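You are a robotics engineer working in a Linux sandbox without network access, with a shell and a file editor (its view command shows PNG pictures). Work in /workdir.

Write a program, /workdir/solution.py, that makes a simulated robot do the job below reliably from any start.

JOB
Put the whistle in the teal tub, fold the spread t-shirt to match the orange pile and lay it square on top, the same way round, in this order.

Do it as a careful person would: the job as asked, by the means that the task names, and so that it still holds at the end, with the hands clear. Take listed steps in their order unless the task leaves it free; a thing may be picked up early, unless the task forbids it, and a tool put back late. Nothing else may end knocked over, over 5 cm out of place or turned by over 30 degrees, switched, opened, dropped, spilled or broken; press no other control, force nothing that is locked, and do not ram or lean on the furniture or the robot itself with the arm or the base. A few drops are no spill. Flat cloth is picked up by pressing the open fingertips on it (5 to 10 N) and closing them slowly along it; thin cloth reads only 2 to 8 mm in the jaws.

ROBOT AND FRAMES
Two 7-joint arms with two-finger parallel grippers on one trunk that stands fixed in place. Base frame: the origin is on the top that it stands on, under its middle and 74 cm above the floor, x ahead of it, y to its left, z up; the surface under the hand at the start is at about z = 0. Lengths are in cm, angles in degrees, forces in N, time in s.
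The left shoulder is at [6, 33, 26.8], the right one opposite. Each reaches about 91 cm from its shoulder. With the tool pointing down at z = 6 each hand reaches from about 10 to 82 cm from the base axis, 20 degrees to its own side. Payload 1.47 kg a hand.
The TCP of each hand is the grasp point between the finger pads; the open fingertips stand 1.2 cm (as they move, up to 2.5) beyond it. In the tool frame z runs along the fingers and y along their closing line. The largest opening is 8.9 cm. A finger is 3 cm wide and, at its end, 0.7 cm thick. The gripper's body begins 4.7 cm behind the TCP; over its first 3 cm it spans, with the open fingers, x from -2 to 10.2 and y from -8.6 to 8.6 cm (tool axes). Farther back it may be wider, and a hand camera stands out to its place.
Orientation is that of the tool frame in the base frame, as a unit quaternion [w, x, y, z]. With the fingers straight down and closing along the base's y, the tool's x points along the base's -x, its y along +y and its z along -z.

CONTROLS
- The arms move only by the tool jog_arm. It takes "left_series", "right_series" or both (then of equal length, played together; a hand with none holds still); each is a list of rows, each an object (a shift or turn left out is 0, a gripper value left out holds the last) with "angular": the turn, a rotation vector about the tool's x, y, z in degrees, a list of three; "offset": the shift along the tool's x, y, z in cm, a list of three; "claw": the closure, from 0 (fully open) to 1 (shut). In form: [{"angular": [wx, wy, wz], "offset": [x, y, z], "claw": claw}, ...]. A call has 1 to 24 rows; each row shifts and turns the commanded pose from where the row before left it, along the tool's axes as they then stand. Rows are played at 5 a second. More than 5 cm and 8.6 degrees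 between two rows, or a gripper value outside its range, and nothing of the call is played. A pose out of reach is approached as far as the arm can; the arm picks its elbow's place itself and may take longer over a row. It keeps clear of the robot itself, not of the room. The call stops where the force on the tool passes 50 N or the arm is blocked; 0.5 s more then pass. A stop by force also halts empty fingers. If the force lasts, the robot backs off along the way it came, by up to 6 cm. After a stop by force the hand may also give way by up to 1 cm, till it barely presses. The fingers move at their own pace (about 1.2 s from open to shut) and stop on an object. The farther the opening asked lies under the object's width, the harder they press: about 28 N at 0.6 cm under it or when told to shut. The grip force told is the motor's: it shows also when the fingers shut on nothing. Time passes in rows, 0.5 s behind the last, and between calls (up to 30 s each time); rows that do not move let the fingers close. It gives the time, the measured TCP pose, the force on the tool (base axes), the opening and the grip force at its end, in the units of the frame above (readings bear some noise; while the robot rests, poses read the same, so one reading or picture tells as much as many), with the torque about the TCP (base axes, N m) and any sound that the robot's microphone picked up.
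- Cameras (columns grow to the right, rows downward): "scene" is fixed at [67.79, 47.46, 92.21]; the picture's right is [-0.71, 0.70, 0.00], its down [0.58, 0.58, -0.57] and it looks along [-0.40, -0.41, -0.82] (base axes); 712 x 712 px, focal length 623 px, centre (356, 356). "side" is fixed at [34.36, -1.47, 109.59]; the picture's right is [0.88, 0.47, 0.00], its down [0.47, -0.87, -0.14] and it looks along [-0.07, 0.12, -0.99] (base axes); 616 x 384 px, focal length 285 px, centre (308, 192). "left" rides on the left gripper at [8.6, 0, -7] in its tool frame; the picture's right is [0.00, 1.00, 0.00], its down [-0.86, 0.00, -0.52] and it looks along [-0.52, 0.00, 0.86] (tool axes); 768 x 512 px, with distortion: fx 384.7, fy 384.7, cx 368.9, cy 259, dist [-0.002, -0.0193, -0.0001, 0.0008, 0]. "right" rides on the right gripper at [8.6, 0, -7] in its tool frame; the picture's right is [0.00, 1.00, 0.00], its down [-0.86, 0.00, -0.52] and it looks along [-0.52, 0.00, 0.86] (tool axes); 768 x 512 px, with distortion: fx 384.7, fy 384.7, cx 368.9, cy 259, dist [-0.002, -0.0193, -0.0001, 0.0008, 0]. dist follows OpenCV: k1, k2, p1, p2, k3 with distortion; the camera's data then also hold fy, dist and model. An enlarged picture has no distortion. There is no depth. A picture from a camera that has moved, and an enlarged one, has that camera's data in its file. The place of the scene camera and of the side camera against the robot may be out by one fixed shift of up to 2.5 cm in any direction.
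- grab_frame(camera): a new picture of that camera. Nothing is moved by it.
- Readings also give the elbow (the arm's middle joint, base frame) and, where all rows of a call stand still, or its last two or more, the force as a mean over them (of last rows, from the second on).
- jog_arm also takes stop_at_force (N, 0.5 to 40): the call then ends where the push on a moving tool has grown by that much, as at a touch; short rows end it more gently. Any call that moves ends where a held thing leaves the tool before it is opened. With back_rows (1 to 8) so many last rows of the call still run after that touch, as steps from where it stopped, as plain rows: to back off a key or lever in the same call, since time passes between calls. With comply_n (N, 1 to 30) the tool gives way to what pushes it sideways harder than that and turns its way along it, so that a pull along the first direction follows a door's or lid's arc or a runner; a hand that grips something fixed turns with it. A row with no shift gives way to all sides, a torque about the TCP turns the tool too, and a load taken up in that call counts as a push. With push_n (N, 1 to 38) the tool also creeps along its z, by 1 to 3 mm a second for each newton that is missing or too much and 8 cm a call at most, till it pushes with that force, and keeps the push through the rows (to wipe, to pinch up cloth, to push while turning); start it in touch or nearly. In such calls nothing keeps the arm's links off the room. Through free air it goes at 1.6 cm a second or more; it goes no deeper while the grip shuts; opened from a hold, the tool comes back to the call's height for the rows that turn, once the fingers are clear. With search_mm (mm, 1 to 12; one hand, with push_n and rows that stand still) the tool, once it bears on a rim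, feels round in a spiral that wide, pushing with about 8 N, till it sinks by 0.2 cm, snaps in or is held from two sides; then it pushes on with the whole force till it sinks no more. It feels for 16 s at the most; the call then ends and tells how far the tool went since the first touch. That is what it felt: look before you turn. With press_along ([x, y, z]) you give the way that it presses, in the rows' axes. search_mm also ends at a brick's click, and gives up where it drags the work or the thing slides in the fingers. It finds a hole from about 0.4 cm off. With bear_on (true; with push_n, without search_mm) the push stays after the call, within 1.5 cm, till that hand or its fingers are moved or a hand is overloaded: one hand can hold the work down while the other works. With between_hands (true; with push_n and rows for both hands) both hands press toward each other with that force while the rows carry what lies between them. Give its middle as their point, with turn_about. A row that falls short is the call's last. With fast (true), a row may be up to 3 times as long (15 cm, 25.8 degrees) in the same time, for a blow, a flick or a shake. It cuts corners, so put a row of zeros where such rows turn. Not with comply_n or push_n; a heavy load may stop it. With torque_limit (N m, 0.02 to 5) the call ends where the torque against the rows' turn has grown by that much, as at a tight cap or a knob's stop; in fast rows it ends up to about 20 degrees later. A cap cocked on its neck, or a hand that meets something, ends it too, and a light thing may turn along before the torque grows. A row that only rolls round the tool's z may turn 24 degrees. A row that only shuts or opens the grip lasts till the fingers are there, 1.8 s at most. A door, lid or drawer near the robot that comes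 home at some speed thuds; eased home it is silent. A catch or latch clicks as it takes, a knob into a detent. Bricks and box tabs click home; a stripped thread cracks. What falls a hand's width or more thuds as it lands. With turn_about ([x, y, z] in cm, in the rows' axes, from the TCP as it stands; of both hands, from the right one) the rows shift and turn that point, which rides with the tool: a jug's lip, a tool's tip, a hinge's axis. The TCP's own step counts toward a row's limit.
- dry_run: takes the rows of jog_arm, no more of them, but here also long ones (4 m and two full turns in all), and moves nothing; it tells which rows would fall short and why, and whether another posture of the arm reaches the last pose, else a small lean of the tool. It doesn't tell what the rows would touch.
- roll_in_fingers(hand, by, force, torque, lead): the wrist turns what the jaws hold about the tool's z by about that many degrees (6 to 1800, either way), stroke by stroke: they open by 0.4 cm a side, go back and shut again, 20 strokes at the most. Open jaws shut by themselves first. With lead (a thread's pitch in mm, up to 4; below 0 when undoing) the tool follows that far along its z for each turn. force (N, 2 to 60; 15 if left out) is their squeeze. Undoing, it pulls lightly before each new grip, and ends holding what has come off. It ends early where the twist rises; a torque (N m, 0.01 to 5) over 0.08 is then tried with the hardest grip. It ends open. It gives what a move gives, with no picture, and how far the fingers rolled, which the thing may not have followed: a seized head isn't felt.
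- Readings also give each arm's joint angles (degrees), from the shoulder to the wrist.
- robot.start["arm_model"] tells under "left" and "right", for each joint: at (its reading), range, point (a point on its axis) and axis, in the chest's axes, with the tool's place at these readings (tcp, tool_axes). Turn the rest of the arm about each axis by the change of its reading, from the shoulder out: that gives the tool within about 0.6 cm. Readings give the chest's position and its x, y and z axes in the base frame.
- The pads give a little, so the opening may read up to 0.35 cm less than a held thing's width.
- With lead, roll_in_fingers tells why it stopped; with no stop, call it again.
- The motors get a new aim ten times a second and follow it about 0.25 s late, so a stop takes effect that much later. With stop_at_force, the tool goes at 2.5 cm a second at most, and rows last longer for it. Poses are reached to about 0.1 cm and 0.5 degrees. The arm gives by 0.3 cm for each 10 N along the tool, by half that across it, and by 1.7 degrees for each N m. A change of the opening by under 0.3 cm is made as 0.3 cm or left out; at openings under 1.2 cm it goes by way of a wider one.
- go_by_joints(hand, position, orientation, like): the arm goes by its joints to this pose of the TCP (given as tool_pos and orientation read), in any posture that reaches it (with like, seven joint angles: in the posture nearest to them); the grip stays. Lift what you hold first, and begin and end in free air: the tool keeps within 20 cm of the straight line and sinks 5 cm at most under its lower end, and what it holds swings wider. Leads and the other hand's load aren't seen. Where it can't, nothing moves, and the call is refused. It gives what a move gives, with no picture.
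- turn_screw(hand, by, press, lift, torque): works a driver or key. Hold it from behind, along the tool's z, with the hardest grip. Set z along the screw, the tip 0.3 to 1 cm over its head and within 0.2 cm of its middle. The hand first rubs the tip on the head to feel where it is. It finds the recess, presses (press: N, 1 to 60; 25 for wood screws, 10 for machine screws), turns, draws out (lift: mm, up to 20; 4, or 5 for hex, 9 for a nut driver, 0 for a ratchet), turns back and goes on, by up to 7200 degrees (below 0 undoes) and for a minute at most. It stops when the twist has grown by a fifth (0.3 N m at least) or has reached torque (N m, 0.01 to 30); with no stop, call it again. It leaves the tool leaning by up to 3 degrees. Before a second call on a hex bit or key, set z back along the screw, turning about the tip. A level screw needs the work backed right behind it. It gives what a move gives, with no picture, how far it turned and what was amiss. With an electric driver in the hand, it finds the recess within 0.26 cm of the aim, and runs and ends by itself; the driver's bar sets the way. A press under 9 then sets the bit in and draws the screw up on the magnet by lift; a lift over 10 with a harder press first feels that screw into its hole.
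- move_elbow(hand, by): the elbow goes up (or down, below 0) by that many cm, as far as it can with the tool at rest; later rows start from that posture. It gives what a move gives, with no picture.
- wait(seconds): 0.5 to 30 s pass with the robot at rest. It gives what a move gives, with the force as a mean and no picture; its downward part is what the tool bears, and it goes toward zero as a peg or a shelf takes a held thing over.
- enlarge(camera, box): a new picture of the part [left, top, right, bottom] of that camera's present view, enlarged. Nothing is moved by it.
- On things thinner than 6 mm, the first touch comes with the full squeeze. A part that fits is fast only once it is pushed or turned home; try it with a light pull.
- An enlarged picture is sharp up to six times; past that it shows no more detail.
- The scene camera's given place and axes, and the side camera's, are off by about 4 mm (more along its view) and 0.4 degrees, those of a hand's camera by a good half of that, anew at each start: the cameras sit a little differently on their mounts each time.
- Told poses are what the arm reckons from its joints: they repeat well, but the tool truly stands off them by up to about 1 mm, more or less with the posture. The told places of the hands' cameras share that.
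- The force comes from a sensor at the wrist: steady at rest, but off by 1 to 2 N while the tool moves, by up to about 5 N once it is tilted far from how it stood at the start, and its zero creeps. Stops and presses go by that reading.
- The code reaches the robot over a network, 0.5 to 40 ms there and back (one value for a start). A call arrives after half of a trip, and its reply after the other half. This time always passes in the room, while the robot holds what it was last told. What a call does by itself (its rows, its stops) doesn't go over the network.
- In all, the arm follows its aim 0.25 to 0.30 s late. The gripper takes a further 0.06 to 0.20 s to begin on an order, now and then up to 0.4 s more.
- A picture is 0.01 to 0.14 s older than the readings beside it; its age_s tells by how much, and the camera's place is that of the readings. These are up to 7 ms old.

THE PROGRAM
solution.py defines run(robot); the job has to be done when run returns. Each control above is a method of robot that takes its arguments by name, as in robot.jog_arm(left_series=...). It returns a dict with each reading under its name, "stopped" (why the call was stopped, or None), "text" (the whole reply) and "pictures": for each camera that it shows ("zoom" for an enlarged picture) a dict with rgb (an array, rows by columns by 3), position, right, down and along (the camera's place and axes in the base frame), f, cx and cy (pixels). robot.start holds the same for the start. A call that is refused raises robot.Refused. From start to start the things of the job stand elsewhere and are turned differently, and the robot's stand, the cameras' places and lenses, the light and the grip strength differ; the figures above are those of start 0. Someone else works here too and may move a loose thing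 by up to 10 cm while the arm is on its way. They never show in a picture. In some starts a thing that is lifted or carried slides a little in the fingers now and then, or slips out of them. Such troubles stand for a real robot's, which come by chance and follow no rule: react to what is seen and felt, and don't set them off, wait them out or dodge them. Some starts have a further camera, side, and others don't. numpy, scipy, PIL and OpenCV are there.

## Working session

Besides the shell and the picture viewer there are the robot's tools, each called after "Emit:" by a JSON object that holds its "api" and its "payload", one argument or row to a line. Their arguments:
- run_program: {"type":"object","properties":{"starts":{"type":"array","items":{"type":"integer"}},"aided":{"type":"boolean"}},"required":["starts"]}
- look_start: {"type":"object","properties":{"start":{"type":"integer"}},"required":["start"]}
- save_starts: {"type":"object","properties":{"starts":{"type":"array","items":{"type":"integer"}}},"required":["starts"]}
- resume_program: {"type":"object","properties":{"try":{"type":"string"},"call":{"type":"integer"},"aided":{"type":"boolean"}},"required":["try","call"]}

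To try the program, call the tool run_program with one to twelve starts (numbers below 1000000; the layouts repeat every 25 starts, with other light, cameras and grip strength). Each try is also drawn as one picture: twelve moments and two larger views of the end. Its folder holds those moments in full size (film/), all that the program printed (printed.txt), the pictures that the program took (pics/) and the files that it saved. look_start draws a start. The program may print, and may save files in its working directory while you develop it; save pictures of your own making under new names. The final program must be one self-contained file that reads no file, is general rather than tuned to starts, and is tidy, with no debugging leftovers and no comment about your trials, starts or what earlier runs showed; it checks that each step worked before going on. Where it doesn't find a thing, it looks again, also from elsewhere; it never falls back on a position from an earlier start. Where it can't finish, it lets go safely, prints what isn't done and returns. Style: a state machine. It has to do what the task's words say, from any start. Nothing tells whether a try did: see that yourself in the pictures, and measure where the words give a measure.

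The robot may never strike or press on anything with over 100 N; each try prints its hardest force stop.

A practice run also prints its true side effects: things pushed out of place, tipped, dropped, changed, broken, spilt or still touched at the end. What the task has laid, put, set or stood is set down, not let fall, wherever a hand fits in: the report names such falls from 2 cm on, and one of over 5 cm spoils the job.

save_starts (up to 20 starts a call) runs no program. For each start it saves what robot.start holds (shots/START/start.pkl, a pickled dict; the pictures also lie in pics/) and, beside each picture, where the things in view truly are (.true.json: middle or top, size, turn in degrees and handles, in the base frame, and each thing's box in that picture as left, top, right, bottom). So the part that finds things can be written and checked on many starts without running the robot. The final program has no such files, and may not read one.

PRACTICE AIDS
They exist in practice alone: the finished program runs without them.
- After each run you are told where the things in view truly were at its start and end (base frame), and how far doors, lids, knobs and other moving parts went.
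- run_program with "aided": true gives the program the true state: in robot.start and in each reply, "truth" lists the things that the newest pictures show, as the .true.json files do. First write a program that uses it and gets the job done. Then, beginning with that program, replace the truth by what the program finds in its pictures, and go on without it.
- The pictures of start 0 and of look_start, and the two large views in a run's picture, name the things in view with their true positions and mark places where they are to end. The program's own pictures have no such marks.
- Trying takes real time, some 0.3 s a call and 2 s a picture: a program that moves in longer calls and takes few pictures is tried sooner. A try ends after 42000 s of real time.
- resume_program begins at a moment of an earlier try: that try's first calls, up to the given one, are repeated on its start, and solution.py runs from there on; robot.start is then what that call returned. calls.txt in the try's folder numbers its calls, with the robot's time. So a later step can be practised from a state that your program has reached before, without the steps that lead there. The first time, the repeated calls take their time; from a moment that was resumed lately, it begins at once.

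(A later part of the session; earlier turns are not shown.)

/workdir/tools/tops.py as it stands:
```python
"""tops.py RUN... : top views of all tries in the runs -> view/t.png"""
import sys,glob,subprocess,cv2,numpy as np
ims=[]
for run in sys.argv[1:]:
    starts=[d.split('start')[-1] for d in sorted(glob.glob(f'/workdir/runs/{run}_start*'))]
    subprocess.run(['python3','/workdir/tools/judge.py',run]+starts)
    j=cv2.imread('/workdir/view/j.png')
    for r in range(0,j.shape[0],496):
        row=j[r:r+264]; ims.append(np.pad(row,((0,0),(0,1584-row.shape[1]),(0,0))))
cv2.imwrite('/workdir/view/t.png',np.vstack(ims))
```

```bash
cd /workdir; cat runs/047_*/printed.txt; python3 tools/meas.py 047; python3 tools/tops.py 047
```

```text
875 max 20.8 mid 20.4 fold 18.9 len 25.5 | in 0.1 out -0.7 near 1.1 far -0.0 |  
877 max 21.8 mid 20.8 fold 19.0 len 25.3 | in -0.8 out 1.2 near 0.9 far -0.0 |  
881 max 21.8 mid 20.6 fold 19.7 len 25.7 | in -0.3 out 0.5 near 0.8 far 0.5 |  
882 max 22.0 mid 21.2 fold 19.1 len 26.0 | in 0.0 out 0.5 near 0.3 far 1.3 |  
884 max 21.4 mid 20.9 fold 20.5 len 25.2 | in 0.4 out -0.5 near 0.4 far 0.4 |  
885 max 21.8 mid 21.0 fold 19.4 len 25.7 | in -0.5 out 0.8 near 0.5 far 0.8 |  
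887 max 21.8 mid 20.9 fold 19.9 len 25.5 | in 0.9 out -0.6 near 1.2 far -0.1 |  
918 max 22.2 mid 21.0 fold 20.4 len 25.6 | in 0.0 out 0.6 near 1.3 far -0.0 |  
920 max 21.1 mid 20.3 fold 19.2 len 25.7 | in -0.7 out 0.2 near 0.9 far 0.4 |  
922 max 22.4 mid 21.1 fold 19.3 len 25.9 | in 1.6 out -0.8 near 0.9 far 0.6 |  
924 max 22.9 mid 21.2 fold 19.5 len 25.0 | in 0.2 out 1.2 near 0.2 far 0.5 |  
941 max 22.5 mid 21.3 fold 19.6 len 24.3 | in 0.5 out 0.4 near -0.2 far 0.1 |  
047 mean [21.86 20.9  19.55 25.44  0.13  0.23  0.69  0.35] max [22.9 21.3 20.5 26.   1.6  1.2  1.3  1.3]
```

View /workdir/view/t.png

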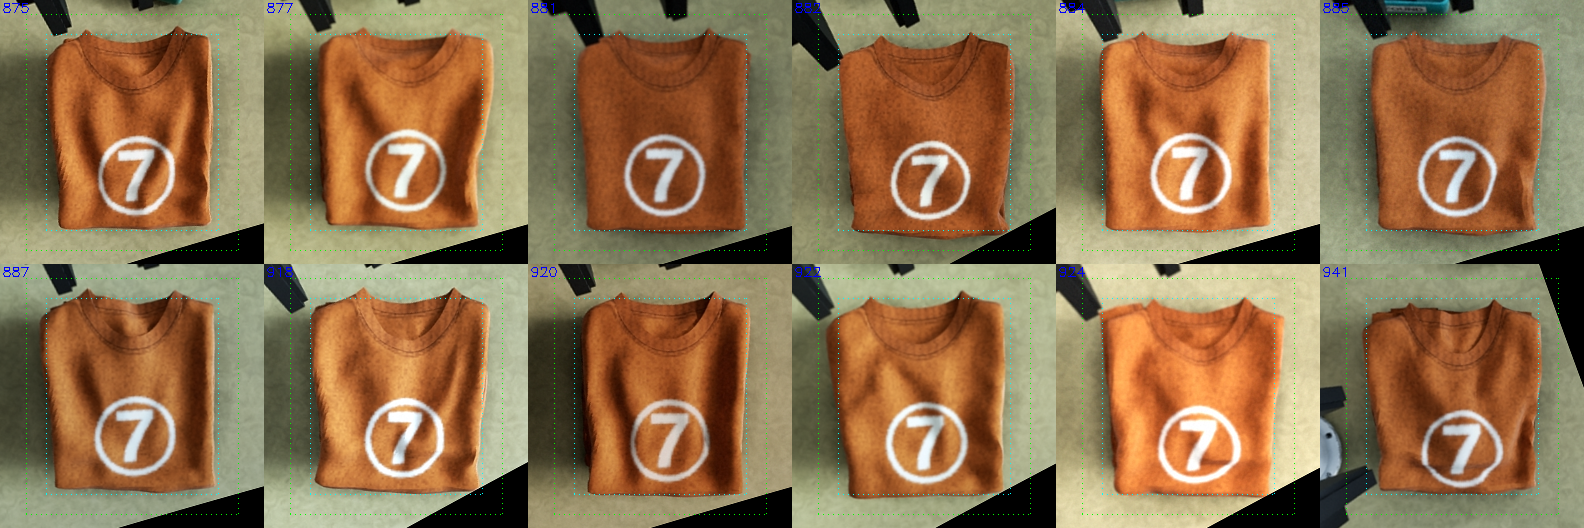

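View /workdir/runs/047_start922/film.png

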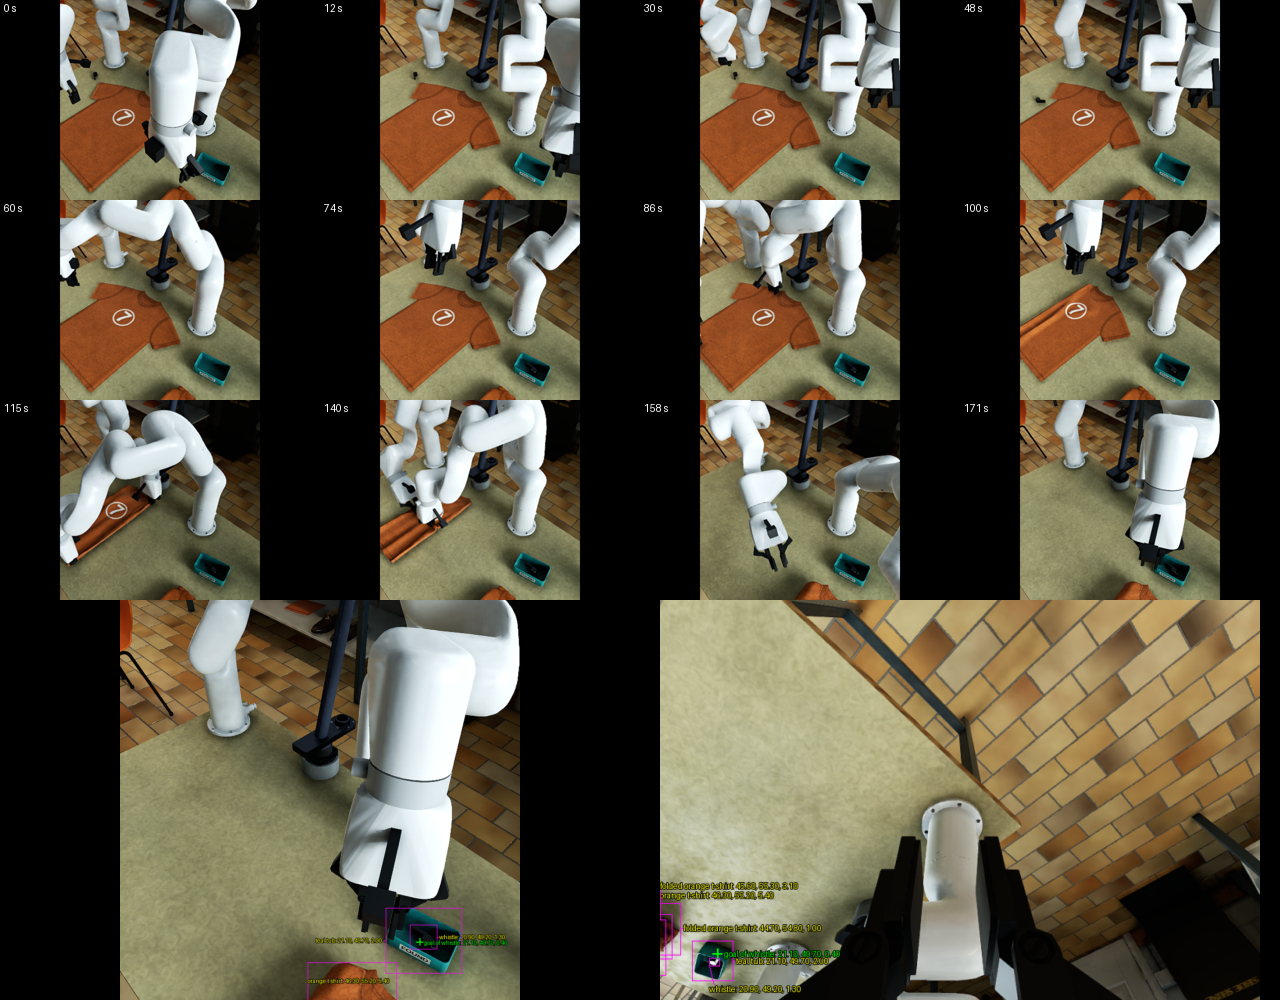

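```bash
cd /workdir; cmp solution.py final_047.py && echo same; grep -n "#dbg\|pickle\|open(\|note(\|log(\|imwrite\|truth" solution.py; grep -n "#" solution.py | cut -c1-170; sed -n '/^# -* *sight/,/^# -* *the job/p' solution.py | head -5
```

```text
same
43:# ---------------------------------------------------------------- geometry
143:# ---------------------------------------------------------------- motion
312:# ---------------------------------------------------------------- sight
656:# ---------------------------------------------------------------- the job
667:MOST_TILT = 31.0            # of the whistle, as it is set down in the tub
669:TUB_GAP = 0.9               # cloth nearer to the tub than this may catch on it
670:TUB_DRAW = 2.6              # how far the tub is eased off a sleeve at a time
671:TUB_LEEWAY = 4.0            # and in all
673:NEAREST_PINCH = 10.0        # the least x at which a hand folds, clear of the robot's stand
675:END_INSET = 2.4             # of a side's pinches, from the shoulder and the hem
676:FOLD_INSET = 0.85           # of the fold lines, inside the pile's width: folds open a little as the shirt hangs
677:FOLD_TAPER = 0.15           # they open more at the collar's end
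678:FIRST_DRAW = (4.5, 10.0)    # the least and the most that the first fold draws the shirt toward the middle
679:SIDE_LIFT = (2.3, 1.2)      # over the side's own length, for the first and the second fold
680:SIDE_PULL = (0.7, 1.2)      # that lays the body out taut, likewise
683:STRIP_INSET = 5.0           # of its pinches, from its edges; held at the very edges it would hang flared
684:PINCH_SLANT = 1.4           # of the line between them, since the lower half trails inward on the pile
685:THIN_PINCH = (0.6, 0.52)    # jaws that read less hold little, or nothing, of the side that lies under the body
686:FIRM_PRESS = 10.0           # with which they pinch again
688:CARRY_TILT = Tilt(50, 0, 14)                            # the added lean keeps the hanging ends narrow
689:TURNED_TILTS = (Tilt(48, 0, 12),                        # less of it, as a turning hand gathers the cloth too
690:                Tilt(53, 10, 9), Tilt(58, 20, 9),       # these reach farther
691:                Tilt(48, -15, 9), Tilt(48, -30, 9))     # these keep the wrist off the other arm's foot
692:LAYING_TILTS = [(CARRY_TILT, CARRY_TILT), *product(TURNED_TILTS, repeat=2)]     # at the first and the last station
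693:LIFT_BACK = 10.0            # it is lifted toward its collar
694:NEAREST_LIFT = 26.0         # but to no smaller x than this
695:LIFT_SKEW = 10.0            # and, if it lies near, with its inner edge turned so far ahead
696:LANDING_LEAD = 2.0          # the hanging ends start down so far before their place
697:LANDING_ASIDE = 2.0         # and so far outward, as they trail inward in the last draw
699:GOAL_BEYOND = 0.8           # that draw ends so far past the pile's edge, as the doubled shirt is a little longer
700:GOAL_ASIDE = 0.5            # and so far outward
701:DRAW_BOW = 0.17             # a longer draw bows outward, which keeps the shirt from turning
782:    # ---- looking
836:    # ---- the whistle
1019:    # ---- the shirt
# ---------------------------------------------------------------- sight

WHISTLE_HEIGHT = 1.8
TUB_HEIGHT, TUB_WALL = 4.0, 0.45
```

Emit:
{"api": "run_program", "payload": {
  "starts": [876,878,879,883,886,888,889,890,917,919,921,923]
}}

```text
start 876: the program ran to its end; ended at 150 s after 102 calls; force stops 0; side effects: none; picture: runs/048_start876/film.png
truly, at the start (base frame, cm): whistle middle [28.8, -39.4, 0.9], turned -95.0 degrees; teal tub top [23.4, 35.2, 0.4], turned 95.0 degrees; orange t-shirt middle [36.6, -8.7, 0.2], its own corners (two of the hem, then the upper outer ends) [[63.7, -25.2, 0.2], [61.3, 11.2, 0.3], [22.1, 17.9, 0.3], [25.8, -36.9, 0.3]], the middle of its top edge [14.2, -10.1, 0.2], 100% lying open; folded orange t-shirt middle [45.5, 35.3, 3.1], turned 91.0 degrees; folded orange t-shirt middle [44.7, 34.8, 1.0], turned 89.0 degrees; teal tub middle [23.4, 35.2, 2.0], turned 95.0 degrees
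truly, at the end (base frame, cm): whistle middle [23.4, 35.4, 1.3], turned 12.0 degrees; teal tub top [23.4, 35.2, 0.4], turned 95.0 degrees; orange t-shirt middle [46.0, 35.6, 5.5], its own corners (two of the hem, then the upper outer ends) [[34.3, 31.6, 4.7], [35.6, 38.8, 4.7], [40.6, 36.9, 5.8], [42.4, 38.9, 6.4]], the middle of its top edge [34.1, 35.5, 4.3], 27% lying open; folded orange t-shirt middle [45.5, 35.3, 3.1], turned 91.0 degrees; folded orange t-shirt middle [44.7, 34.8, 1.0], turned 89.0 degrees; teal tub middle [23.4, 35.2, 2.0], turned 95.0 degrees

start 878: the program ran to its end; ended at 157 s after 113 calls; force stops 0; side effects: none; picture: runs/048_start878/film.png
truly, at the start (base frame, cm): whistle middle [49.8, -34.1, 0.9], turned -58.0 degrees; teal tub top [18.5, 38.7, 0.4], turned 108.0 degrees; orange t-shirt middle [32.8, -5.5, 0.2], its own corners (two of the hem, then the upper outer ends) [[61.6, -18.8, 0.2], [55.1, 17.1, 0.3], [15.5, 19.3, 0.3], [25.2, -34.7, 0.3]], the middle of its top edge [10.8, -9.4, 0.2], 100% lying open; folded orange t-shirt middle [45.5, 40.3, 3.1], turned 91.0 degrees; folded orange t-shirt middle [44.7, 39.8, 1.0], turned 89.0 degrees; teal tub middle [18.5, 38.7, 2.0], turned 108.0 degrees
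truly, at the end (base frame, cm): whistle middle [17.6, 38.1, 1.3], turned 117.0 degrees; teal tub top [18.3, 38.6, 0.4], turned 108.0 degrees; orange t-shirt middle [46.0, 40.7, 5.4], its own corners (two of the hem, then the upper outer ends) [[33.8, 36.1, 4.6], [34.6, 46.2, 4.7], [41.5, 42.0, 5.1], [41.1, 44.9, 5.9]], the middle of its top edge [34.2, 40.4, 4.4], 27% lying open; folded orange t-shirt middle [45.5, 40.3, 3.1], turned 91.0 degrees; folded orange t-shirt middle [44.7, 39.8, 1.0], turned 89.0 degrees; teal tub middle [18.3, 38.6, 2.0], turned 108.0 degrees

start 879: the program ran to its end; ended at 169 s after 113 calls; force stops 0; side effects: none; picture: runs/048_start879/film.png
truly, at the start (base frame, cm): whistle middle [41.5, -20.2, 0.9], turned 170.0 degrees; teal tub top [19.6, 35.3, 0.4], turned 93.0 degrees; orange t-shirt middle [34.1, 0.9, 0.2], its own corners (two of the hem, then the upper outer ends) [[61.3, -15.5, 0.2], [58.7, 20.9, 0.3], [19.5, 27.4, 0.3], [23.3, -27.3, 0.3]], the middle of its top edge [11.7, -0.6, 0.2], 100% lying open; folded orange t-shirt middle [45.5, 45.3, 3.1], turned 91.0 degrees; folded orange t-shirt middle [44.7, 44.8, 1.0], turned 89.0 degrees; teal tub middle [19.6, 35.3, 2.0], turned 93.0 degrees
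truly, at the end (base frame, cm): whistle middle [18.8, 38.2, 1.3], turned -85.0 degrees; teal tub top [19.9, 37.9, 0.4], turned 95.0 degrees; orange t-shirt middle [46.7, 45.5, 5.6], its own corners (two of the hem, then the upper outer ends) [[38.0, 44.4, 4.7], [36.0, 51.4, 5.2], [42.6, 38.9, 6.4], [40.6, 44.7, 6.1]], the middle of its top edge [34.3, 45.2, 4.3], 27% lying open; folded orange t-shirt middle [45.5, 45.3, 3.1], turned 91.0 degrees; folded orange t-shirt middle [44.7, 44.8, 1.0], turned 89.0 degrees; teal tub middle [19.9, 37.9, 2.0], turned 95.0 degrees

start 883: the program ran to its end; ended at 154 s after 102 calls; force stops 0; side effects: none; picture: runs/048_start883/film.png
truly, at the start (base frame, cm): whistle middle [33.0, -37.2, 0.9], turned -102.0 degrees; teal tub top [21.3, 30.9, 0.4], turned 80.0 degrees; orange t-shirt middle [31.4, -7.2, 0.2], its own corners (two of the hem, then the upper outer ends) [[58.9, -23.0, 0.2], [55.6, 13.4, 0.3], [16.2, 19.0, 0.3], [21.3, -35.7, 0.3]], the middle of its top edge [9.1, -9.3, 0.2], 100% lying open; folded orange t-shirt middle [45.5, 35.3, 3.1], turned 91.0 degrees; folded orange t-shirt middle [44.7, 34.8, 1.0], turned 89.0 degrees; teal tub middle [21.3, 30.9, 2.0], turned 80.0 degrees
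truly, at the end (base frame, cm): whistle middle [20.3, 30.8, 1.3], turned 75.0 degrees; teal tub top [21.3, 30.9, 0.4], turned 80.0 degrees; orange t-shirt middle [46.4, 36.1, 5.4], its own corners (two of the hem, then the upper outer ends) [[34.4, 29.8, 4.9], [34.3, 42.0, 5.2], [41.6, 33.9, 4.8], [42.1, 40.6, 5.9]], the middle of its top edge [34.3, 36.3, 4.8], 27% lying open; folded orange t-shirt middle [45.6, 35.3, 3.1], turned 91.0 degrees; folded orange t-shirt middle [44.7, 34.8, 1.0], turned 89.0 degrees; teal tub middle [21.3, 30.9, 2.0], turned 80.0 degrees

start 886: the program ran to its end; ended at 136 s after 93 calls; force stops 0; side effects: none; picture: runs/048_start886/film.png
truly, at the start (base frame, cm): whistle middle [39.0, -24.7, 0.9], turned -64.0 degrees; teal tub top [20.2, 38.9, 0.4], turned 103.0 degrees; orange t-shirt middle [31.1, 0.3, 0.2], its own corners (two of the hem, then the upper outer ends) [[58.6, -15.6, 0.2], [55.3, 20.8, 0.3], [16.0, 26.5, 0.3], [20.9, -28.1, 0.3]], the middle of its top edge [8.8, -1.7, 0.2], 100% lying open; folded orange t-shirt middle [45.5, 45.3, 3.1], turned 91.0 degrees; folded orange t-shirt middle [44.7, 44.8, 1.0], turned 89.0 degrees; teal tub middle [20.2, 38.9, 2.0], turned 103.0 degrees
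truly, at the end (base frame, cm): whistle middle [19.2, 39.4, 1.3], turned 110.0 degrees; teal tub top [20.1, 38.9, 0.4], turned 104.0 degrees; orange t-shirt middle [46.1, 46.0, 5.5], its own corners (two of the hem, then the upper outer ends) [[32.9, 38.7, 4.7], [35.3, 49.8, 5.5], [41.2, 41.7, 6.2], [41.1, 44.3, 4.7]], the middle of its top edge [34.7, 46.5, 5.7], 27% lying open; folded orange t-shirt middle [45.6, 45.3, 3.1], turned 91.0 degrees; folded orange t-shirt middle [44.7, 44.8, 1.0], turned 89.0 degrees; teal tub middle [20.1, 38.9, 2.0], turned 104.0 degrees

start 888: the program ran to its end; ended at 161 s after 112 calls; force stops 0; side effects: none; picture: runs/048_start888/film.png
truly, at the start (base frame, cm): whistle middle [36.5, -38.6, 0.9], turned -19.0 degrees; teal tub top [22.0, 32.2, 0.4], turned 85.0 degrees; orange t-shirt middle [35.4, -7.3, 0.2], its own corners (two of the hem, then the upper outer ends) [[61.9, -24.8, 0.2], [60.8, 11.7, 0.3], [21.9, 19.7, 0.3], [23.5, -35.1, 0.3]], the middle of its top edge [13.0, -8.0, 0.2], 100% lying open; folded orange t-shirt middle [45.5, 35.3, 3.1], turned 91.0 degrees; folded orange t-shirt middle [44.7, 34.8, 1.0], turned 89.0 degrees; teal tub middle [22.0, 32.2, 2.0], turned 85.0 degrees
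truly, at the end (base frame, cm): whistle middle [20.4, 32.3, 1.3], turned -78.0 degrees; teal tub top [21.9, 32.2, 0.4], turned 84.0 degrees; orange t-shirt middle [46.0, 35.6, 5.5], its own corners (two of the hem, then the upper outer ends) [[33.8, 31.8, 4.7], [34.4, 40.8, 4.9], [41.2, 36.6, 5.3], [42.6, 40.7, 6.0]], the middle of its top edge [34.1, 35.5, 4.8], 26% lying open; folded orange t-shirt middle [45.5, 35.3, 3.1], turned 91.0 degrees; folded orange t-shirt middle [44.7, 34.8, 1.0], turned 89.0 degrees; teal tub middle [21.9, 32.2, 2.0], turned 84.0 degrees

start 889: the program ran to its end; ended at 139 s after 93 calls; force stops 0; side effects: none; picture: runs/048_start889/film.png
truly, at the start (base frame, cm): whistle middle [30.9, -31.8, 0.9], turned -123.0 degrees; teal tub top [15.4, 46.4, 0.4], turned 102.0 degrees; orange t-shirt middle [32.8, -0.4, 0.2], its own corners (two of the hem, then the upper outer ends) [[59.8, -17.0, 0.2], [57.6, 19.4, 0.3], [18.5, 26.3, 0.3], [21.8, -28.5, 0.3]], the middle of its top edge [10.4, -1.7, 0.2], 100% lying open; folded orange t-shirt middle [45.5, 45.3, 3.1], turned 91.0 degrees; folded orange t-shirt middle [44.7, 44.8, 1.0], turned 89.0 degrees; teal tub middle [15.4, 46.4, 2.0], turned 102.0 degrees
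truly, at the end (base frame, cm): whistle middle [15.7, 46.3, 1.3], turned -158.0 degrees; teal tub top [15.4, 46.4, 0.4], turned 102.0 degrees; orange t-shirt middle [46.5, 45.7, 5.7], its own corners (two of the hem, then the upper outer ends) [[36.2, 42.5, 5.2], [36.1, 45.6, 5.0], [42.3, 40.5, 5.6], [42.3, 51.1, 5.7]], the middle of its top edge [34.5, 46.7, 4.3], 26% lying open; folded orange t-shirt middle [45.5, 45.3, 3.1], turned 91.0 degrees; folded orange t-shirt middle [44.7, 44.8, 1.0], turned 89.0 degrees; teal tub middle [15.4, 46.4, 2.0], turned 102.0 degrees

start 890: the program ran to its end; ended at 171 s after 117 calls; force stops 0; side effects: none; picture: runs/048_start890/film.png
truly, at the start (base frame, cm): whistle middle [55.1, -31.3, 0.9], turned 95.0 degrees; teal tub top [20.2, 37.4, 0.4], turned 117.0 degrees; orange t-shirt middle [36.1, -8.6, 0.2], its own corners (two of the hem, then the upper outer ends) [[63.9, -23.9, 0.2], [59.9, 12.4, 0.3], [20.5, 17.3, 0.3], [26.5, -37.3, 0.3]], the middle of its top edge [13.8, -11.1, 0.2], 100% lying open; folded orange t-shirt middle [45.5, 35.3, 3.1], turned 91.0 degrees; folded orange t-shirt middle [44.7, 34.8, 1.0], turned 89.0 degrees; teal tub middle [20.2, 37.4, 2.0], turned 117.0 degrees
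truly, at the end (base frame, cm): whistle middle [18.9, 36.6, 1.3], turned -47.0 degrees; teal tub top [20.3, 37.4, 0.4], turned 117.0 degrees; orange t-shirt middle [45.6, 35.4, 5.5], its own corners (two of the hem, then the upper outer ends) [[33.2, 29.5, 4.6], [34.1, 39.6, 4.9], [40.7, 35.9, 5.0], [42.9, 39.7, 5.8]], the middle of its top edge [33.4, 35.6, 4.6], 28% lying open; folded orange t-shirt middle [45.5, 35.3, 3.1], turned 91.0 degrees; folded orange t-shirt middle [44.7, 34.8, 1.0], turned 89.0 degrees; teal tub middle [20.3, 37.4, 2.0], turned 117.0 degrees

start 917: the program ran to its end; ended at 136 s after 94 calls; force stops 0; side effects: none; picture: runs/048_start917/film.png
truly, at the start (base frame, cm): whistle middle [43.6, -24.4, 0.9], turned 88.0 degrees; teal tub top [13.8, 46.8, 0.4], turned 117.0 degrees; orange t-shirt middle [31.9, 7.0, 0.2], its own corners (two of the hem, then the upper outer ends) [[54.4, -15.3, 0.2], [60.6, 20.6, 0.3], [24.0, 36.2, 0.3], [14.8, -17.9, 0.3]], the middle of its top edge [9.8, 10.8, 0.2], 100% lying open; folded orange t-shirt middle [45.5, 55.3, 3.1], turned 91.0 degrees; folded orange t-shirt middle [44.7, 54.8, 1.0], turned 89.0 degrees; teal tub middle [13.8, 46.8, 2.0], turned 117.0 degrees
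truly, at the end (base frame, cm): whistle middle [12.8, 46.5, 1.3], turned -51.0 degrees; teal tub top [13.8, 46.9, 0.4], turned 116.0 degrees; orange t-shirt middle [46.0, 55.5, 5.6], its own corners (two of the hem, then the upper outer ends) [[34.1, 49.1, 5.3], [35.6, 57.6, 5.5], [41.5, 51.7, 5.9], [40.5, 55.6, 4.8]], the middle of its top edge [34.7, 55.5, 4.5], 26% lying open; folded orange t-shirt middle [45.6, 55.3, 3.1], turned 91.0 degrees; folded orange t-shirt middle [44.7, 54.8, 1.0], turned 89.0 degrees; teal tub middle [13.8, 46.9, 2.0], turned 116.0 degrees

start 919: the program ran to its end; ended at 168 s after 118 calls; force stops 0; side effects: none; picture: runs/048_start919/film.png
truly, at the start (base frame, cm): whistle middle [48.3, -39.6, 0.9], turned 171.0 degrees; teal tub top [21.4, 48.5, 0.4], turned 70.0 degrees; orange t-shirt middle [33.4, -0.8, 0.2], its own corners (two of the hem, then the upper outer ends) [[58.9, -19.7, 0.2], [59.8, 16.8, 0.3], [21.4, 27.0, 0.3], [20.0, -27.9, 0.3]], the middle of its top edge [11.0, -0.2, 0.2], 100% lying open; folded orange t-shirt middle [45.5, 45.3, 3.1], turned 91.0 degrees; folded orange t-shirt middle [44.7, 44.8, 1.0], turned 89.0 degrees; teal tub middle [21.4, 48.5, 2.0], turned 70.0 degrees
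truly, at the end (base frame, cm): whistle middle [20.9, 49.2, 1.3], turned -113.0 degrees; teal tub top [21.3, 48.7, 0.4], turned 70.0 degrees; orange t-shirt middle [45.8, 45.4, 5.4], its own corners (two of the hem, then the upper outer ends) [[33.7, 36.8, 4.9], [33.9, 50.7, 5.3], [39.9, 47.7, 5.1], [43.6, 48.0, 6.0]], the middle of its top edge [34.0, 44.1, 4.5], 27% lying open; folded orange t-shirt middle [45.6, 45.3, 3.1], turned 91.0 degrees; folded orange t-shirt middle [44.7, 44.8, 1.0], turned 89.0 degrees; teal tub middle [21.3, 48.7, 2.0], turned 70.0 degrees

start 921: the program ran to its end; ended at 140 s after 94 calls; force stops 0; side effects: none; picture: runs/048_start921/film.png
truly, at the start (base frame, cm): whistle middle [47.5, -23.7, 0.9], turned -59.0 degrees; teal tub top [13.5, 49.6, 0.4], turned 120.0 degrees; orange t-shirt middle [34.6, 6.7, 0.2], its own corners (two of the hem, then the upper outer ends) [[62.1, -9.1, 0.2], [58.8, 27.2, 0.3], [19.5, 32.9, 0.3], [24.5, -21.8, 0.3]], the middle of its top edge [12.3, 4.7, 0.2], 100% lying open; folded orange t-shirt middle [45.5, 55.3, 3.1], turned 91.0 degrees; folded orange t-shirt middle [44.7, 54.8, 1.0], turned 89.0 degrees; teal tub middle [13.5, 49.6, 2.0], turned 120.0 degrees
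truly, at the end (base frame, cm): whistle middle [12.7, 49.4, 1.3], turned -44.0 degrees; teal tub top [13.5, 49.7, 0.4], turned 120.0 degrees; orange t-shirt middle [45.5, 55.1, 5.4], its own corners (two of the hem, then the upper outer ends) [[34.2, 51.2, 5.0], [35.0, 60.5, 5.2], [39.5, 51.2, 5.9], [40.5, 55.3, 4.6]], the middle of its top edge [34.4, 53.8, 4.3], 28% lying open; folded orange t-shirt middle [45.5, 55.3, 3.1], turned 91.0 degrees; folded orange t-shirt middle [44.7, 54.8, 1.0], turned 89.0 degrees; teal tub middle [13.5, 49.7, 2.0], turned 120.0 degrees

start 923: the program ran to its end; ended at 148 s after 98 calls; force stops 0; side effects: none; picture: runs/048_start923/film.png
truly, at the start (base frame, cm): whistle middle [26.8, -28.4, 0.9], turned -151.0 degrees; teal tub top [18.2, 58.1, 0.4], turned 99.0 degrees; orange t-shirt middle [36.1, 11.1, 0.2], its own corners (two of the hem, then the upper outer ends) [[64.2, -3.8, 0.2], [59.6, 32.4, 0.3], [20.1, 36.7, 0.3], [27.0, -17.7, 0.3]], the middle of its top edge [13.9, 8.3, 0.2], 100% lying open; folded orange t-shirt middle [45.5, 55.3, 3.1], turned 91.0 degrees; folded orange t-shirt middle [44.7, 54.8, 1.0], turned 89.0 degrees; teal tub middle [18.2, 58.1, 2.0], turned 99.0 degrees
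truly, at the end (base frame, cm): whistle middle [18.1, 58.5, 1.3], turned -84.0 degrees; teal tub top [18.2, 58.1, 0.4], turned 99.0 degrees; orange t-shirt middle [45.5, 55.7, 5.4], its own corners (two of the hem, then the upper outer ends) [[33.8, 49.6, 4.9], [35.9, 58.3, 6.1], [39.4, 51.1, 5.5], [40.9, 55.4, 5.0]], the middle of its top edge [33.7, 56.4, 4.5], 28% lying open; folded orange t-shirt middle [45.6, 55.3, 3.1], turned 91.0 degrees; folded orange t-shirt middle [44.7, 54.8, 1.0], turned 89.0 degrees; teal tub middle [18.2, 58.1, 2.0], turned 99.0 degrees
```

```bash
cd /workdir; cat runs/048_*/printed.txt; python3 tools/meas.py 048; python3 tools/tops.py 048
```

```text
876 max 21.0 mid 20.2 fold 20.0 len 25.7 | in -0.6 out 0.1 near 0.7 far 0.6 |  
878 max 21.4 mid 20.7 fold 19.9 len 25.5 | in 0.2 out -0.2 near 0.8 far 0.3 |  
879 max 21.6 mid 20.6 fold 19.5 len 26.0 | in 0.4 out -0.4 near 0.1 far 1.4 |  
883 max 21.8 mid 20.7 fold 19.5 len 26.0 | in -0.7 out 1.0 near 0.8 far 0.8 |  
886 max 22.0 mid 21.3 fold 20.1 len 25.5 | in -0.7 out 1.1 near 0.9 far 0.2 |  
888 max 21.5 mid 20.7 fold 19.9 len 25.7 | in -0.3 out 0.3 near 0.7 far 0.6 |  
889 max 21.2 mid 20.2 fold 19.2 len 25.6 | in -0.5 out 0.1 near 0.2 far 1.0 |  
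890 max 16.8 mid 16.2 fold 15.8 len 25.3 | in -4.3 out -0.4 near 1.1 far -0.2 |  
917 max 21.1 mid 20.4 fold 19.2 len 25.6 | in -0.1 out -0.4 near 0.8 far 0.5 |  
919 max 21.9 mid 20.7 fold 19.3 len 25.8 | in 0.6 out -0.2 near 1.7 far -0.3 |  
921 max 22.6 mid 21.2 fold 19.6 len 25.2 | in 1.0 out 0.1 near 1.1 far -0.3 |  
923 max 22.3 mid 21.2 fold 19.4 len 25.7 | in 0.2 out 0.6 near 1.4 far -0.0 |  
048 mean [21.27 20.35 19.29 25.62 -0.39  0.16  0.85  0.36] max [22.6 21.3 20.1 26.   1.   1.1  1.7  1.4]
```

View /workdir/view/t.png

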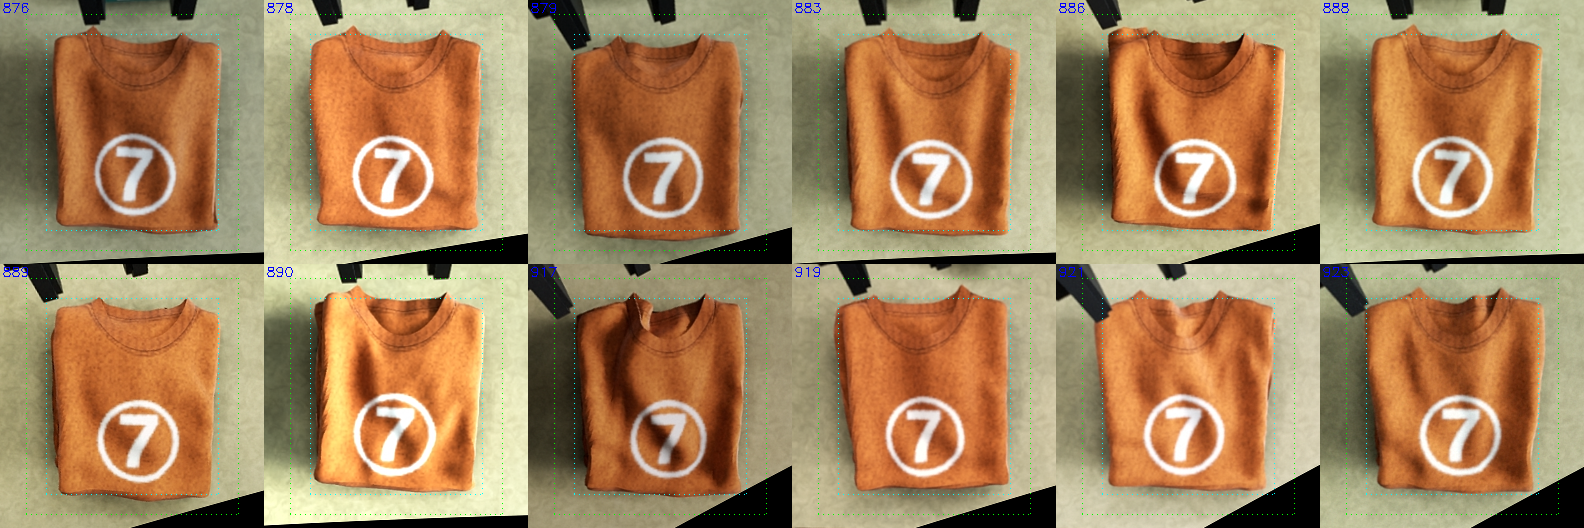

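```bash
cd /workdir; sed -n '/^def orangeness/,/^class Shirt/p' src/b_sight.py | head -210; sed -n '/^class Pile/,$p' src/b_sight.py | head -80; ls runs/048_start890/pics/*.png runs/048_start917/pics/*.png | xargs -n1 basename | tr '\n' ' '
```

```text
def orangeness(colours):
    return (colours[..., 0] - colours[..., 1]) / (colours.sum(-1) + 25.0)


def tealness(colours):
    return (np.minimum(colours[..., 1], colours[..., 2]) - colours[..., 0]) / (colours.sum(-1) + 12.0)


class Plan:
    """A top view of a level patch at some height, put together from several pictures."""

    def __init__(self, views, x_range, y_range, z, cell):
        self.cell = cell
        grid = np.meshgrid(np.arange(*x_range, cell), np.arange(*y_range, cell), indexing="ij")
        self.points = WORLD.point(*grid, z)
        self.samples = [view.sample(self.points) for view in views]
        self.sightings = np.sum([seen for _, seen in self.samples], axis=0)
        self.seen = self.sightings > 0

    @classmethod
    def around(cls, views, middle, radius, z, cell):
        x, y = middle[:2]
        return cls(views, (x - radius, x + radius), (y - radius, y + radius), z, cell)

    @classmethod
    def of_table(cls, views, z=0.4, cell=0.2):
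        return cls(views, (-3, 67), (-78, 78), z, cell)

    def mean(self, measure):
        total = np.sum([measure(colours) * seen for colours, seen in self.samples], axis=0)
        return total / np.maximum(self.sightings, 1)

    def cloth(self):
        score = self.mean(orangeness)
        if not (score > 0.15).any():
            return score > 0.15
        level = np.median(score[score > 0.15])
        core = ndimage.binary_opening(score > 0.75 * level, iterations=max(1, round(0.6 / self.cell)))
        core |= ndimage.binary_closing(core, np.ones((3, 3)), iterations=round(1.4 / self.cell))
        rim = ndimage.binary_dilation(core, np.ones((3, 3)), iterations=max(1, round(0.8 / self.cell)))
        return ndimage.binary_fill_holes(rim & (score > 0.48 * level))

    def blobs(self, mask, least):
        """The connected parts of a mask with at least so many square cm, the largest first."""
        labels, _ = ndimage.label(mask)
        areas = np.bincount(labels.ravel())[1:] * self.cell ** 2
        return [labels == k + 1 for k in np.argsort(-areas) if areas[k] >= least]

    def area(self, mask):
        return mask.sum() * self.cell ** 2

    def middle(self, mask):
        return self.points[mask].mean(0) * LEVEL

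    def nearest(self, masks, point):
        return min(masks, key=lambda mask: apart(self.middle(mask), point), default=None)


def hull_of(mask):
    filled = np.zeros(mask.shape, np.uint8)
    cv2.fillConvexPoly(filled, cv2.convexHull(np.argwhere(mask)[:, ::-1].astype(np.int32)), 1)
    return filled > 0


class Box:
    """The smallest level rectangle round some points; its frame's u runs the long way."""

    def __init__(self, points):
        middle, (a, b), degrees = cv2.minAreaRect(np.float32(points[:, :2]))
        self.frame = Frame(middle, degrees if a >= b else degrees + 90)
        self.middle, self.length, self.width = self.frame.origin, max(a, b), min(a, b)

    def holds(self, points, margin=0.0):
        u, v = self.frame.local(points)
        return (np.abs(u) < self.length / 2 + margin) & (np.abs(v) < self.width / 2 + margin)


def locate_tub(views):
    plan = Plan.of_table(views, TUB_HEIGHT / 2, 0.3)
    teal = np.any([seen & (tealness(colours) > 0.1) for colours, seen in plan.samples], axis=0)
    blobs = plan.blobs(ndimage.binary_opening(teal, iterations=2), 25)
    return Box(plan.points[blobs[0]]) if blobs else None


def measure_tub(view, near):
    """The tub's footprint: what its outline covers both at the table's level and at its rim's."""
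    covered = True
    for z in (0.0, TUB_HEIGHT):
        plan = Plan.around([view], near, 22, z, 0.1)
        blobs = plan.blobs(ndimage.binary_opening(plan.mean(tealness) > 0.1, iterations=2), 20)
        if not blobs:
            return None
        covered = covered & hull_of(blobs[0])
    return Box(plan.points[covered]) if plan.area(covered) > 30 else None


def black_area_in(view, tub):
    """How many square cm on the tub's floor are dark and much less teal than the rest of it."""
    plan = Plan.around([view], tub.middle, 8, WHISTLE_HEIGHT, 0.1)
    colours, seen = plan.samples[0]
    colours = cv2.GaussianBlur(colours, (0, 0), 1.5)
    floor = seen & tub.holds(plan.points, -TUB_WALL)
    greyness = (colours[..., 0] + 1) / (colours[..., 1:].min(-1) + 6)
    level = np.median(greyness[floor])
    black = floor & (greyness > level + 0.25 * (1 - level)) & (colours.max(-1) < 130)
    return plan.area(ndimage.binary_opening(black, iterations=3))


class Whistle:
    """A dark shape taken for the whistle: its round barrel, the way its mouthpiece points and its contrast."""

    def __init__(self, plan, mask, contrast):
        self.box = Box(plan.points[mask])
        depth = ndimage.distance_transform_edt(mask) * plan.cell
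        self.barrel = plan.middle(depth > 0.85 * depth.max())
        distance = apart(plan.points, self.barrel)
        self.mouth = unit(plan.middle(mask & (distance > 0.7 * distance[mask].max())) - self.barrel)
        self.whole = depth.max() > 0.85 and 4.2 < self.box.length < 7.5
        outside = ndimage.distance_transform_edt(~mask) * plan.cell
        self.contrast = np.percentile(contrast[(0.4 < outside) & (outside < 1.2)], 15)
        self.by_cloth = plan.area((outside < 2.0) & (plan.mean(orangeness) > 0.15)) > 0.5


def whistles_in(plan):
    """Whistle shapes that stand out all round. They are darker and bluer than the table; its shadows are not bluer."""
    colours, seen = plan.samples[0]
    teal = tealness(colours) > 0.13
    plain = seen & ~teal & (orangeness(colours) < 0.12)
    if not plain.any():
        return []
    red, blue = colours[..., 0], colours[..., 2]
    warmth = np.median((red / (blue + 1))[plain])
    ground = cv2.medianBlur(np.uint8(red), 2 * round(4.5 / plan.cell) + 1)
    shade = np.where(teal, 1.0, np.clip((3 * red - 2 * warmth * blue) / (ground + 1.0), 0, 1))
    cut_off = ndimage.binary_dilation(~seen, border_value=1)

    def darkest_whistle(dark):
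        for level in (0.2, 0.3, 0.4, 0.5, 0.6):
            for mask in plan.blobs(ndimage.binary_fill_holes(dark & (shade < level)), 4.0)[:1]:
                if plan.area(mask) > 17 or (mask & cut_off).any():
                    return None
                whistle = Whistle(plan, mask, shade - level)
                if whistle.whole:
                    return whistle
        return None
    blobs = plan.blobs(ndimage.binary_opening(plain & (shade < 0.6) & (red < ground)), 4.0)
    blobs = [blob for blob in blobs if plan.area(blob & (red < 0.75 * ground)) > 2.0]
    return [whistle for whistle in map(darkest_whistle, blobs) if whistle and whistle.contrast > 0.08]


def line_fit(along, across):
    """A robust line across = offset + slope * along."""
    keep = np.ones(len(along), bool)
    for _ in range(4):
        slope, offset = np.polyfit(along[keep], across[keep], 1)
        error = np.abs(across - offset - slope * along)
        keep = error <= max(0.25, 2.0 * np.median(error))
    return np.array([offset, slope])


class Outline:
    """The outline of a garment, measured in a frame."""
    STEP = 0.4

    def __init__(self, points, frame):
        self.u, self.v = frame.local(points)

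    def _edge(self, along, across, sign, low, high):
        stations = np.arange(low, high, self.STEP)
        index = np.round((along - low) / self.STEP).astype(int)
        inside = (index >= 0) & (index < len(stations))
        ends = np.full(len(stations), -np.inf)
        np.maximum.at(ends, index[inside], sign * across[inside])
        found = np.isfinite(ends)
        if found.sum() < max(2, len(stations) // 2):
            raise NotSeen("an edge of the cloth is not where it should be")
        return stations[found], sign * (ends[found] + 0.05)

    def side(self, sign, low, high):
        return self._edge(self.u, self.v, sign, low, high)

    def end(self, sign, low, high):
        return self._edge(self.v, self.u, sign, low, high)

    def half_width(self, sign, low, high):
        return sign * float(np.median(self.side(sign, low, high)[1]))

    def top(self):
        return float(np.percentile(self.u, 0.03))

    def bottom(self):
        return float(np.median(self.end(1, -6, 6)[1]))

    def middle_line(self, low, high):
        return (line_fit(*self.side(1, low, high)) + line_fit(*self.side(-1, low, high))) / 2


def square_frames(plan, mask):
    """The four frames at the middle of a shape along which most of its outline runs straight."""
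    edge = plan.points[mask & ~ndimage.binary_erosion(mask)]

    def sharpness(degrees):
        counts = [np.bincount(((a - a.min()) / 0.2).astype(int)) for a in Frame((0, 0), degrees).local(edge)]
        return sum((ndimage.gaussian_filter1d(c.astype(float), 1.5, mode="constant") ** 2).sum() for c in counts)
    angle = max(np.arange(-45, 45, 0.5), key=sharpness)
    return [Frame(plan.middle(mask), angle + 90 * k) for k in range(4)]


class Shirt:
class Pile:
    """Folded shirts seen from above: the frame's origin is the middle of their collar edge."""

    def __init__(self, views, near, collar_to_hem):
        self.height = height_of(views, near)
        self.top = self.height + 0.5
        plan = Plan.around(views[-1:], near, 25, self.height - 1.0, 0.15)
        blob = plan.nearest(plan.blobs(plan.cloth(), 250), near)
        if blob is None:
            raise NotSeen("the pile is not in sight")
        mask = hull_of(blob)
        self.outline = plan.points[blob & ~ndimage.binary_erosion(blob)]
        printed = ndimage.binary_erosion(mask, iterations=8) & plan.seen & (plan.mean(orangeness) < 0.08)
        if plan.area(printed) > 10 and apart(plan.middle(printed), plan.middle(mask)) > 2:
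            collar_to_hem = plan.middle(printed) - plan.middle(mask)
        frame = max(square_frames(plan, mask), key=lambda f: f.u @ collar_to_hem)
        outline = Outline(plan.points[mask], frame)
        self.frame = frame.along(outline.top(), *outline.middle_line(-7, 7))
        self.length = outline.bottom() - outline.top()
        self.width = outline.half_width(1, -7, 7) + outline.half_width(-1, -7, 7)
        self.middle = self.frame.point(self.length / 2, 0)

    def covers(self, points, margin=0.0):
        u, v = self.frame.local(points)
        return (-margin < u) & (u < self.length + margin) & (np.abs(v) < self.width / 2 + margin)

    def floor_at(self, point):
        """The height of what a thing at this point would lie on."""
        return self.top if self.covers(point) else 0.0

    def follow(self, view):
        """Finds the pile again by its far end and sides; tells whether it has been moved."""
        plan = Plan.around([view], self.middle, 26, self.height - 1.0, 0.15)
        blobs = plan.blobs(plan.cloth() & (self.frame.local(plan.points)[0] > 4), 120)
        save_plan(plan, "follow.jpg", blobs[0] if blobs else None)  #dbg
        if not blobs or plan.area(ndimage.binary_dilation(blobs[0], iterations=3) & ~plan.seen) > 2:
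            return False
        mask = hull_of(blobs[0])
        if Box(plan.points[mask]).width < 9:
            return False
        frame = max(square_frames(plan, mask), key=lambda f: f.u @ self.frame.u)
        outline = Outline(plan.points[mask], frame)
        end = outline.bottom()
        width = sum(outline.half_width(side, end - 11, end - 2) for side in (1, -1))
        frame = frame.along(end - self.length, *outline.middle_line(end - 11, end - 2))
        middle = frame.point(self.length / 2, 0)
        note("follow", middle - self.middle, frame.degrees - self.frame.degrees, width)  #dbg
        if apart(middle, self.middle) < 2.0 or abs(width - self.width) > 2.0:
            return False
        self.frame, self.middle = frame, middle
        return True
000_left.png 000_right.png 000_scene.png 000_side.png 005_left.png 006_right.png 008_left.png 011_left.png 013_left.png 014_right.png 018_left.png 019_right.png 025_right.png 038_right.png 044_left.png 052_left.png 056_left.png 063_left.png 068_left.png 069_right.png 071_left.png 086_left.png 087_right.png 090_right.png 108_left.png 109_right.png 114_left.png 126_left.png 139_left.png 141_left.png 000_left.png 000_right.png 000_scene.png 000_side.png 005_left.png 006_right.png 008_left.png 011_left.png 013_left.png 014_right.png 020_left.png 029_left.png 036_left.png 041_left.png 042_right.png 045_right.png 060_left.png 061_right.png 064_left.png 081_left.png 082_right.png 087_left.png 099_left.png 113_left.png 115_left.png 
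```

```bash
cd /workdir; python3 - <<'E'
import cv2,numpy as np,glob
def P(s): return [x for x in sorted(glob.glob(f'/workdir/runs/048_start{s}/pics/*.png')) if 'scene' not in x and 'side' not in x]
a=P(890); b=P(917)
print(a[:8])
ims=[cv2.imread(x) for x in (a[5],a[-1],b[-2],b[-1])]
cv2.imwrite('/workdir/view/a.png',np.vstack([np.hstack(ims[:2]),np.hstack(ims[2:])]))
E
```

```text
['/workdir/runs/048_start890/pics/000_left.png', '/workdir/runs/048_start890/pics/000_right.png', '/workdir/runs/048_start890/pics/005_left.png', '/workdir/runs/048_start890/pics/006_right.png', '/workdir/runs/048_start890/pics/008_left.png', '/workdir/runs/048_start890/pics/011_left.png', '/workdir/runs/048_start890/pics/013_left.png', '/workdir/runs/048_start890/pics/014_right.png']
```

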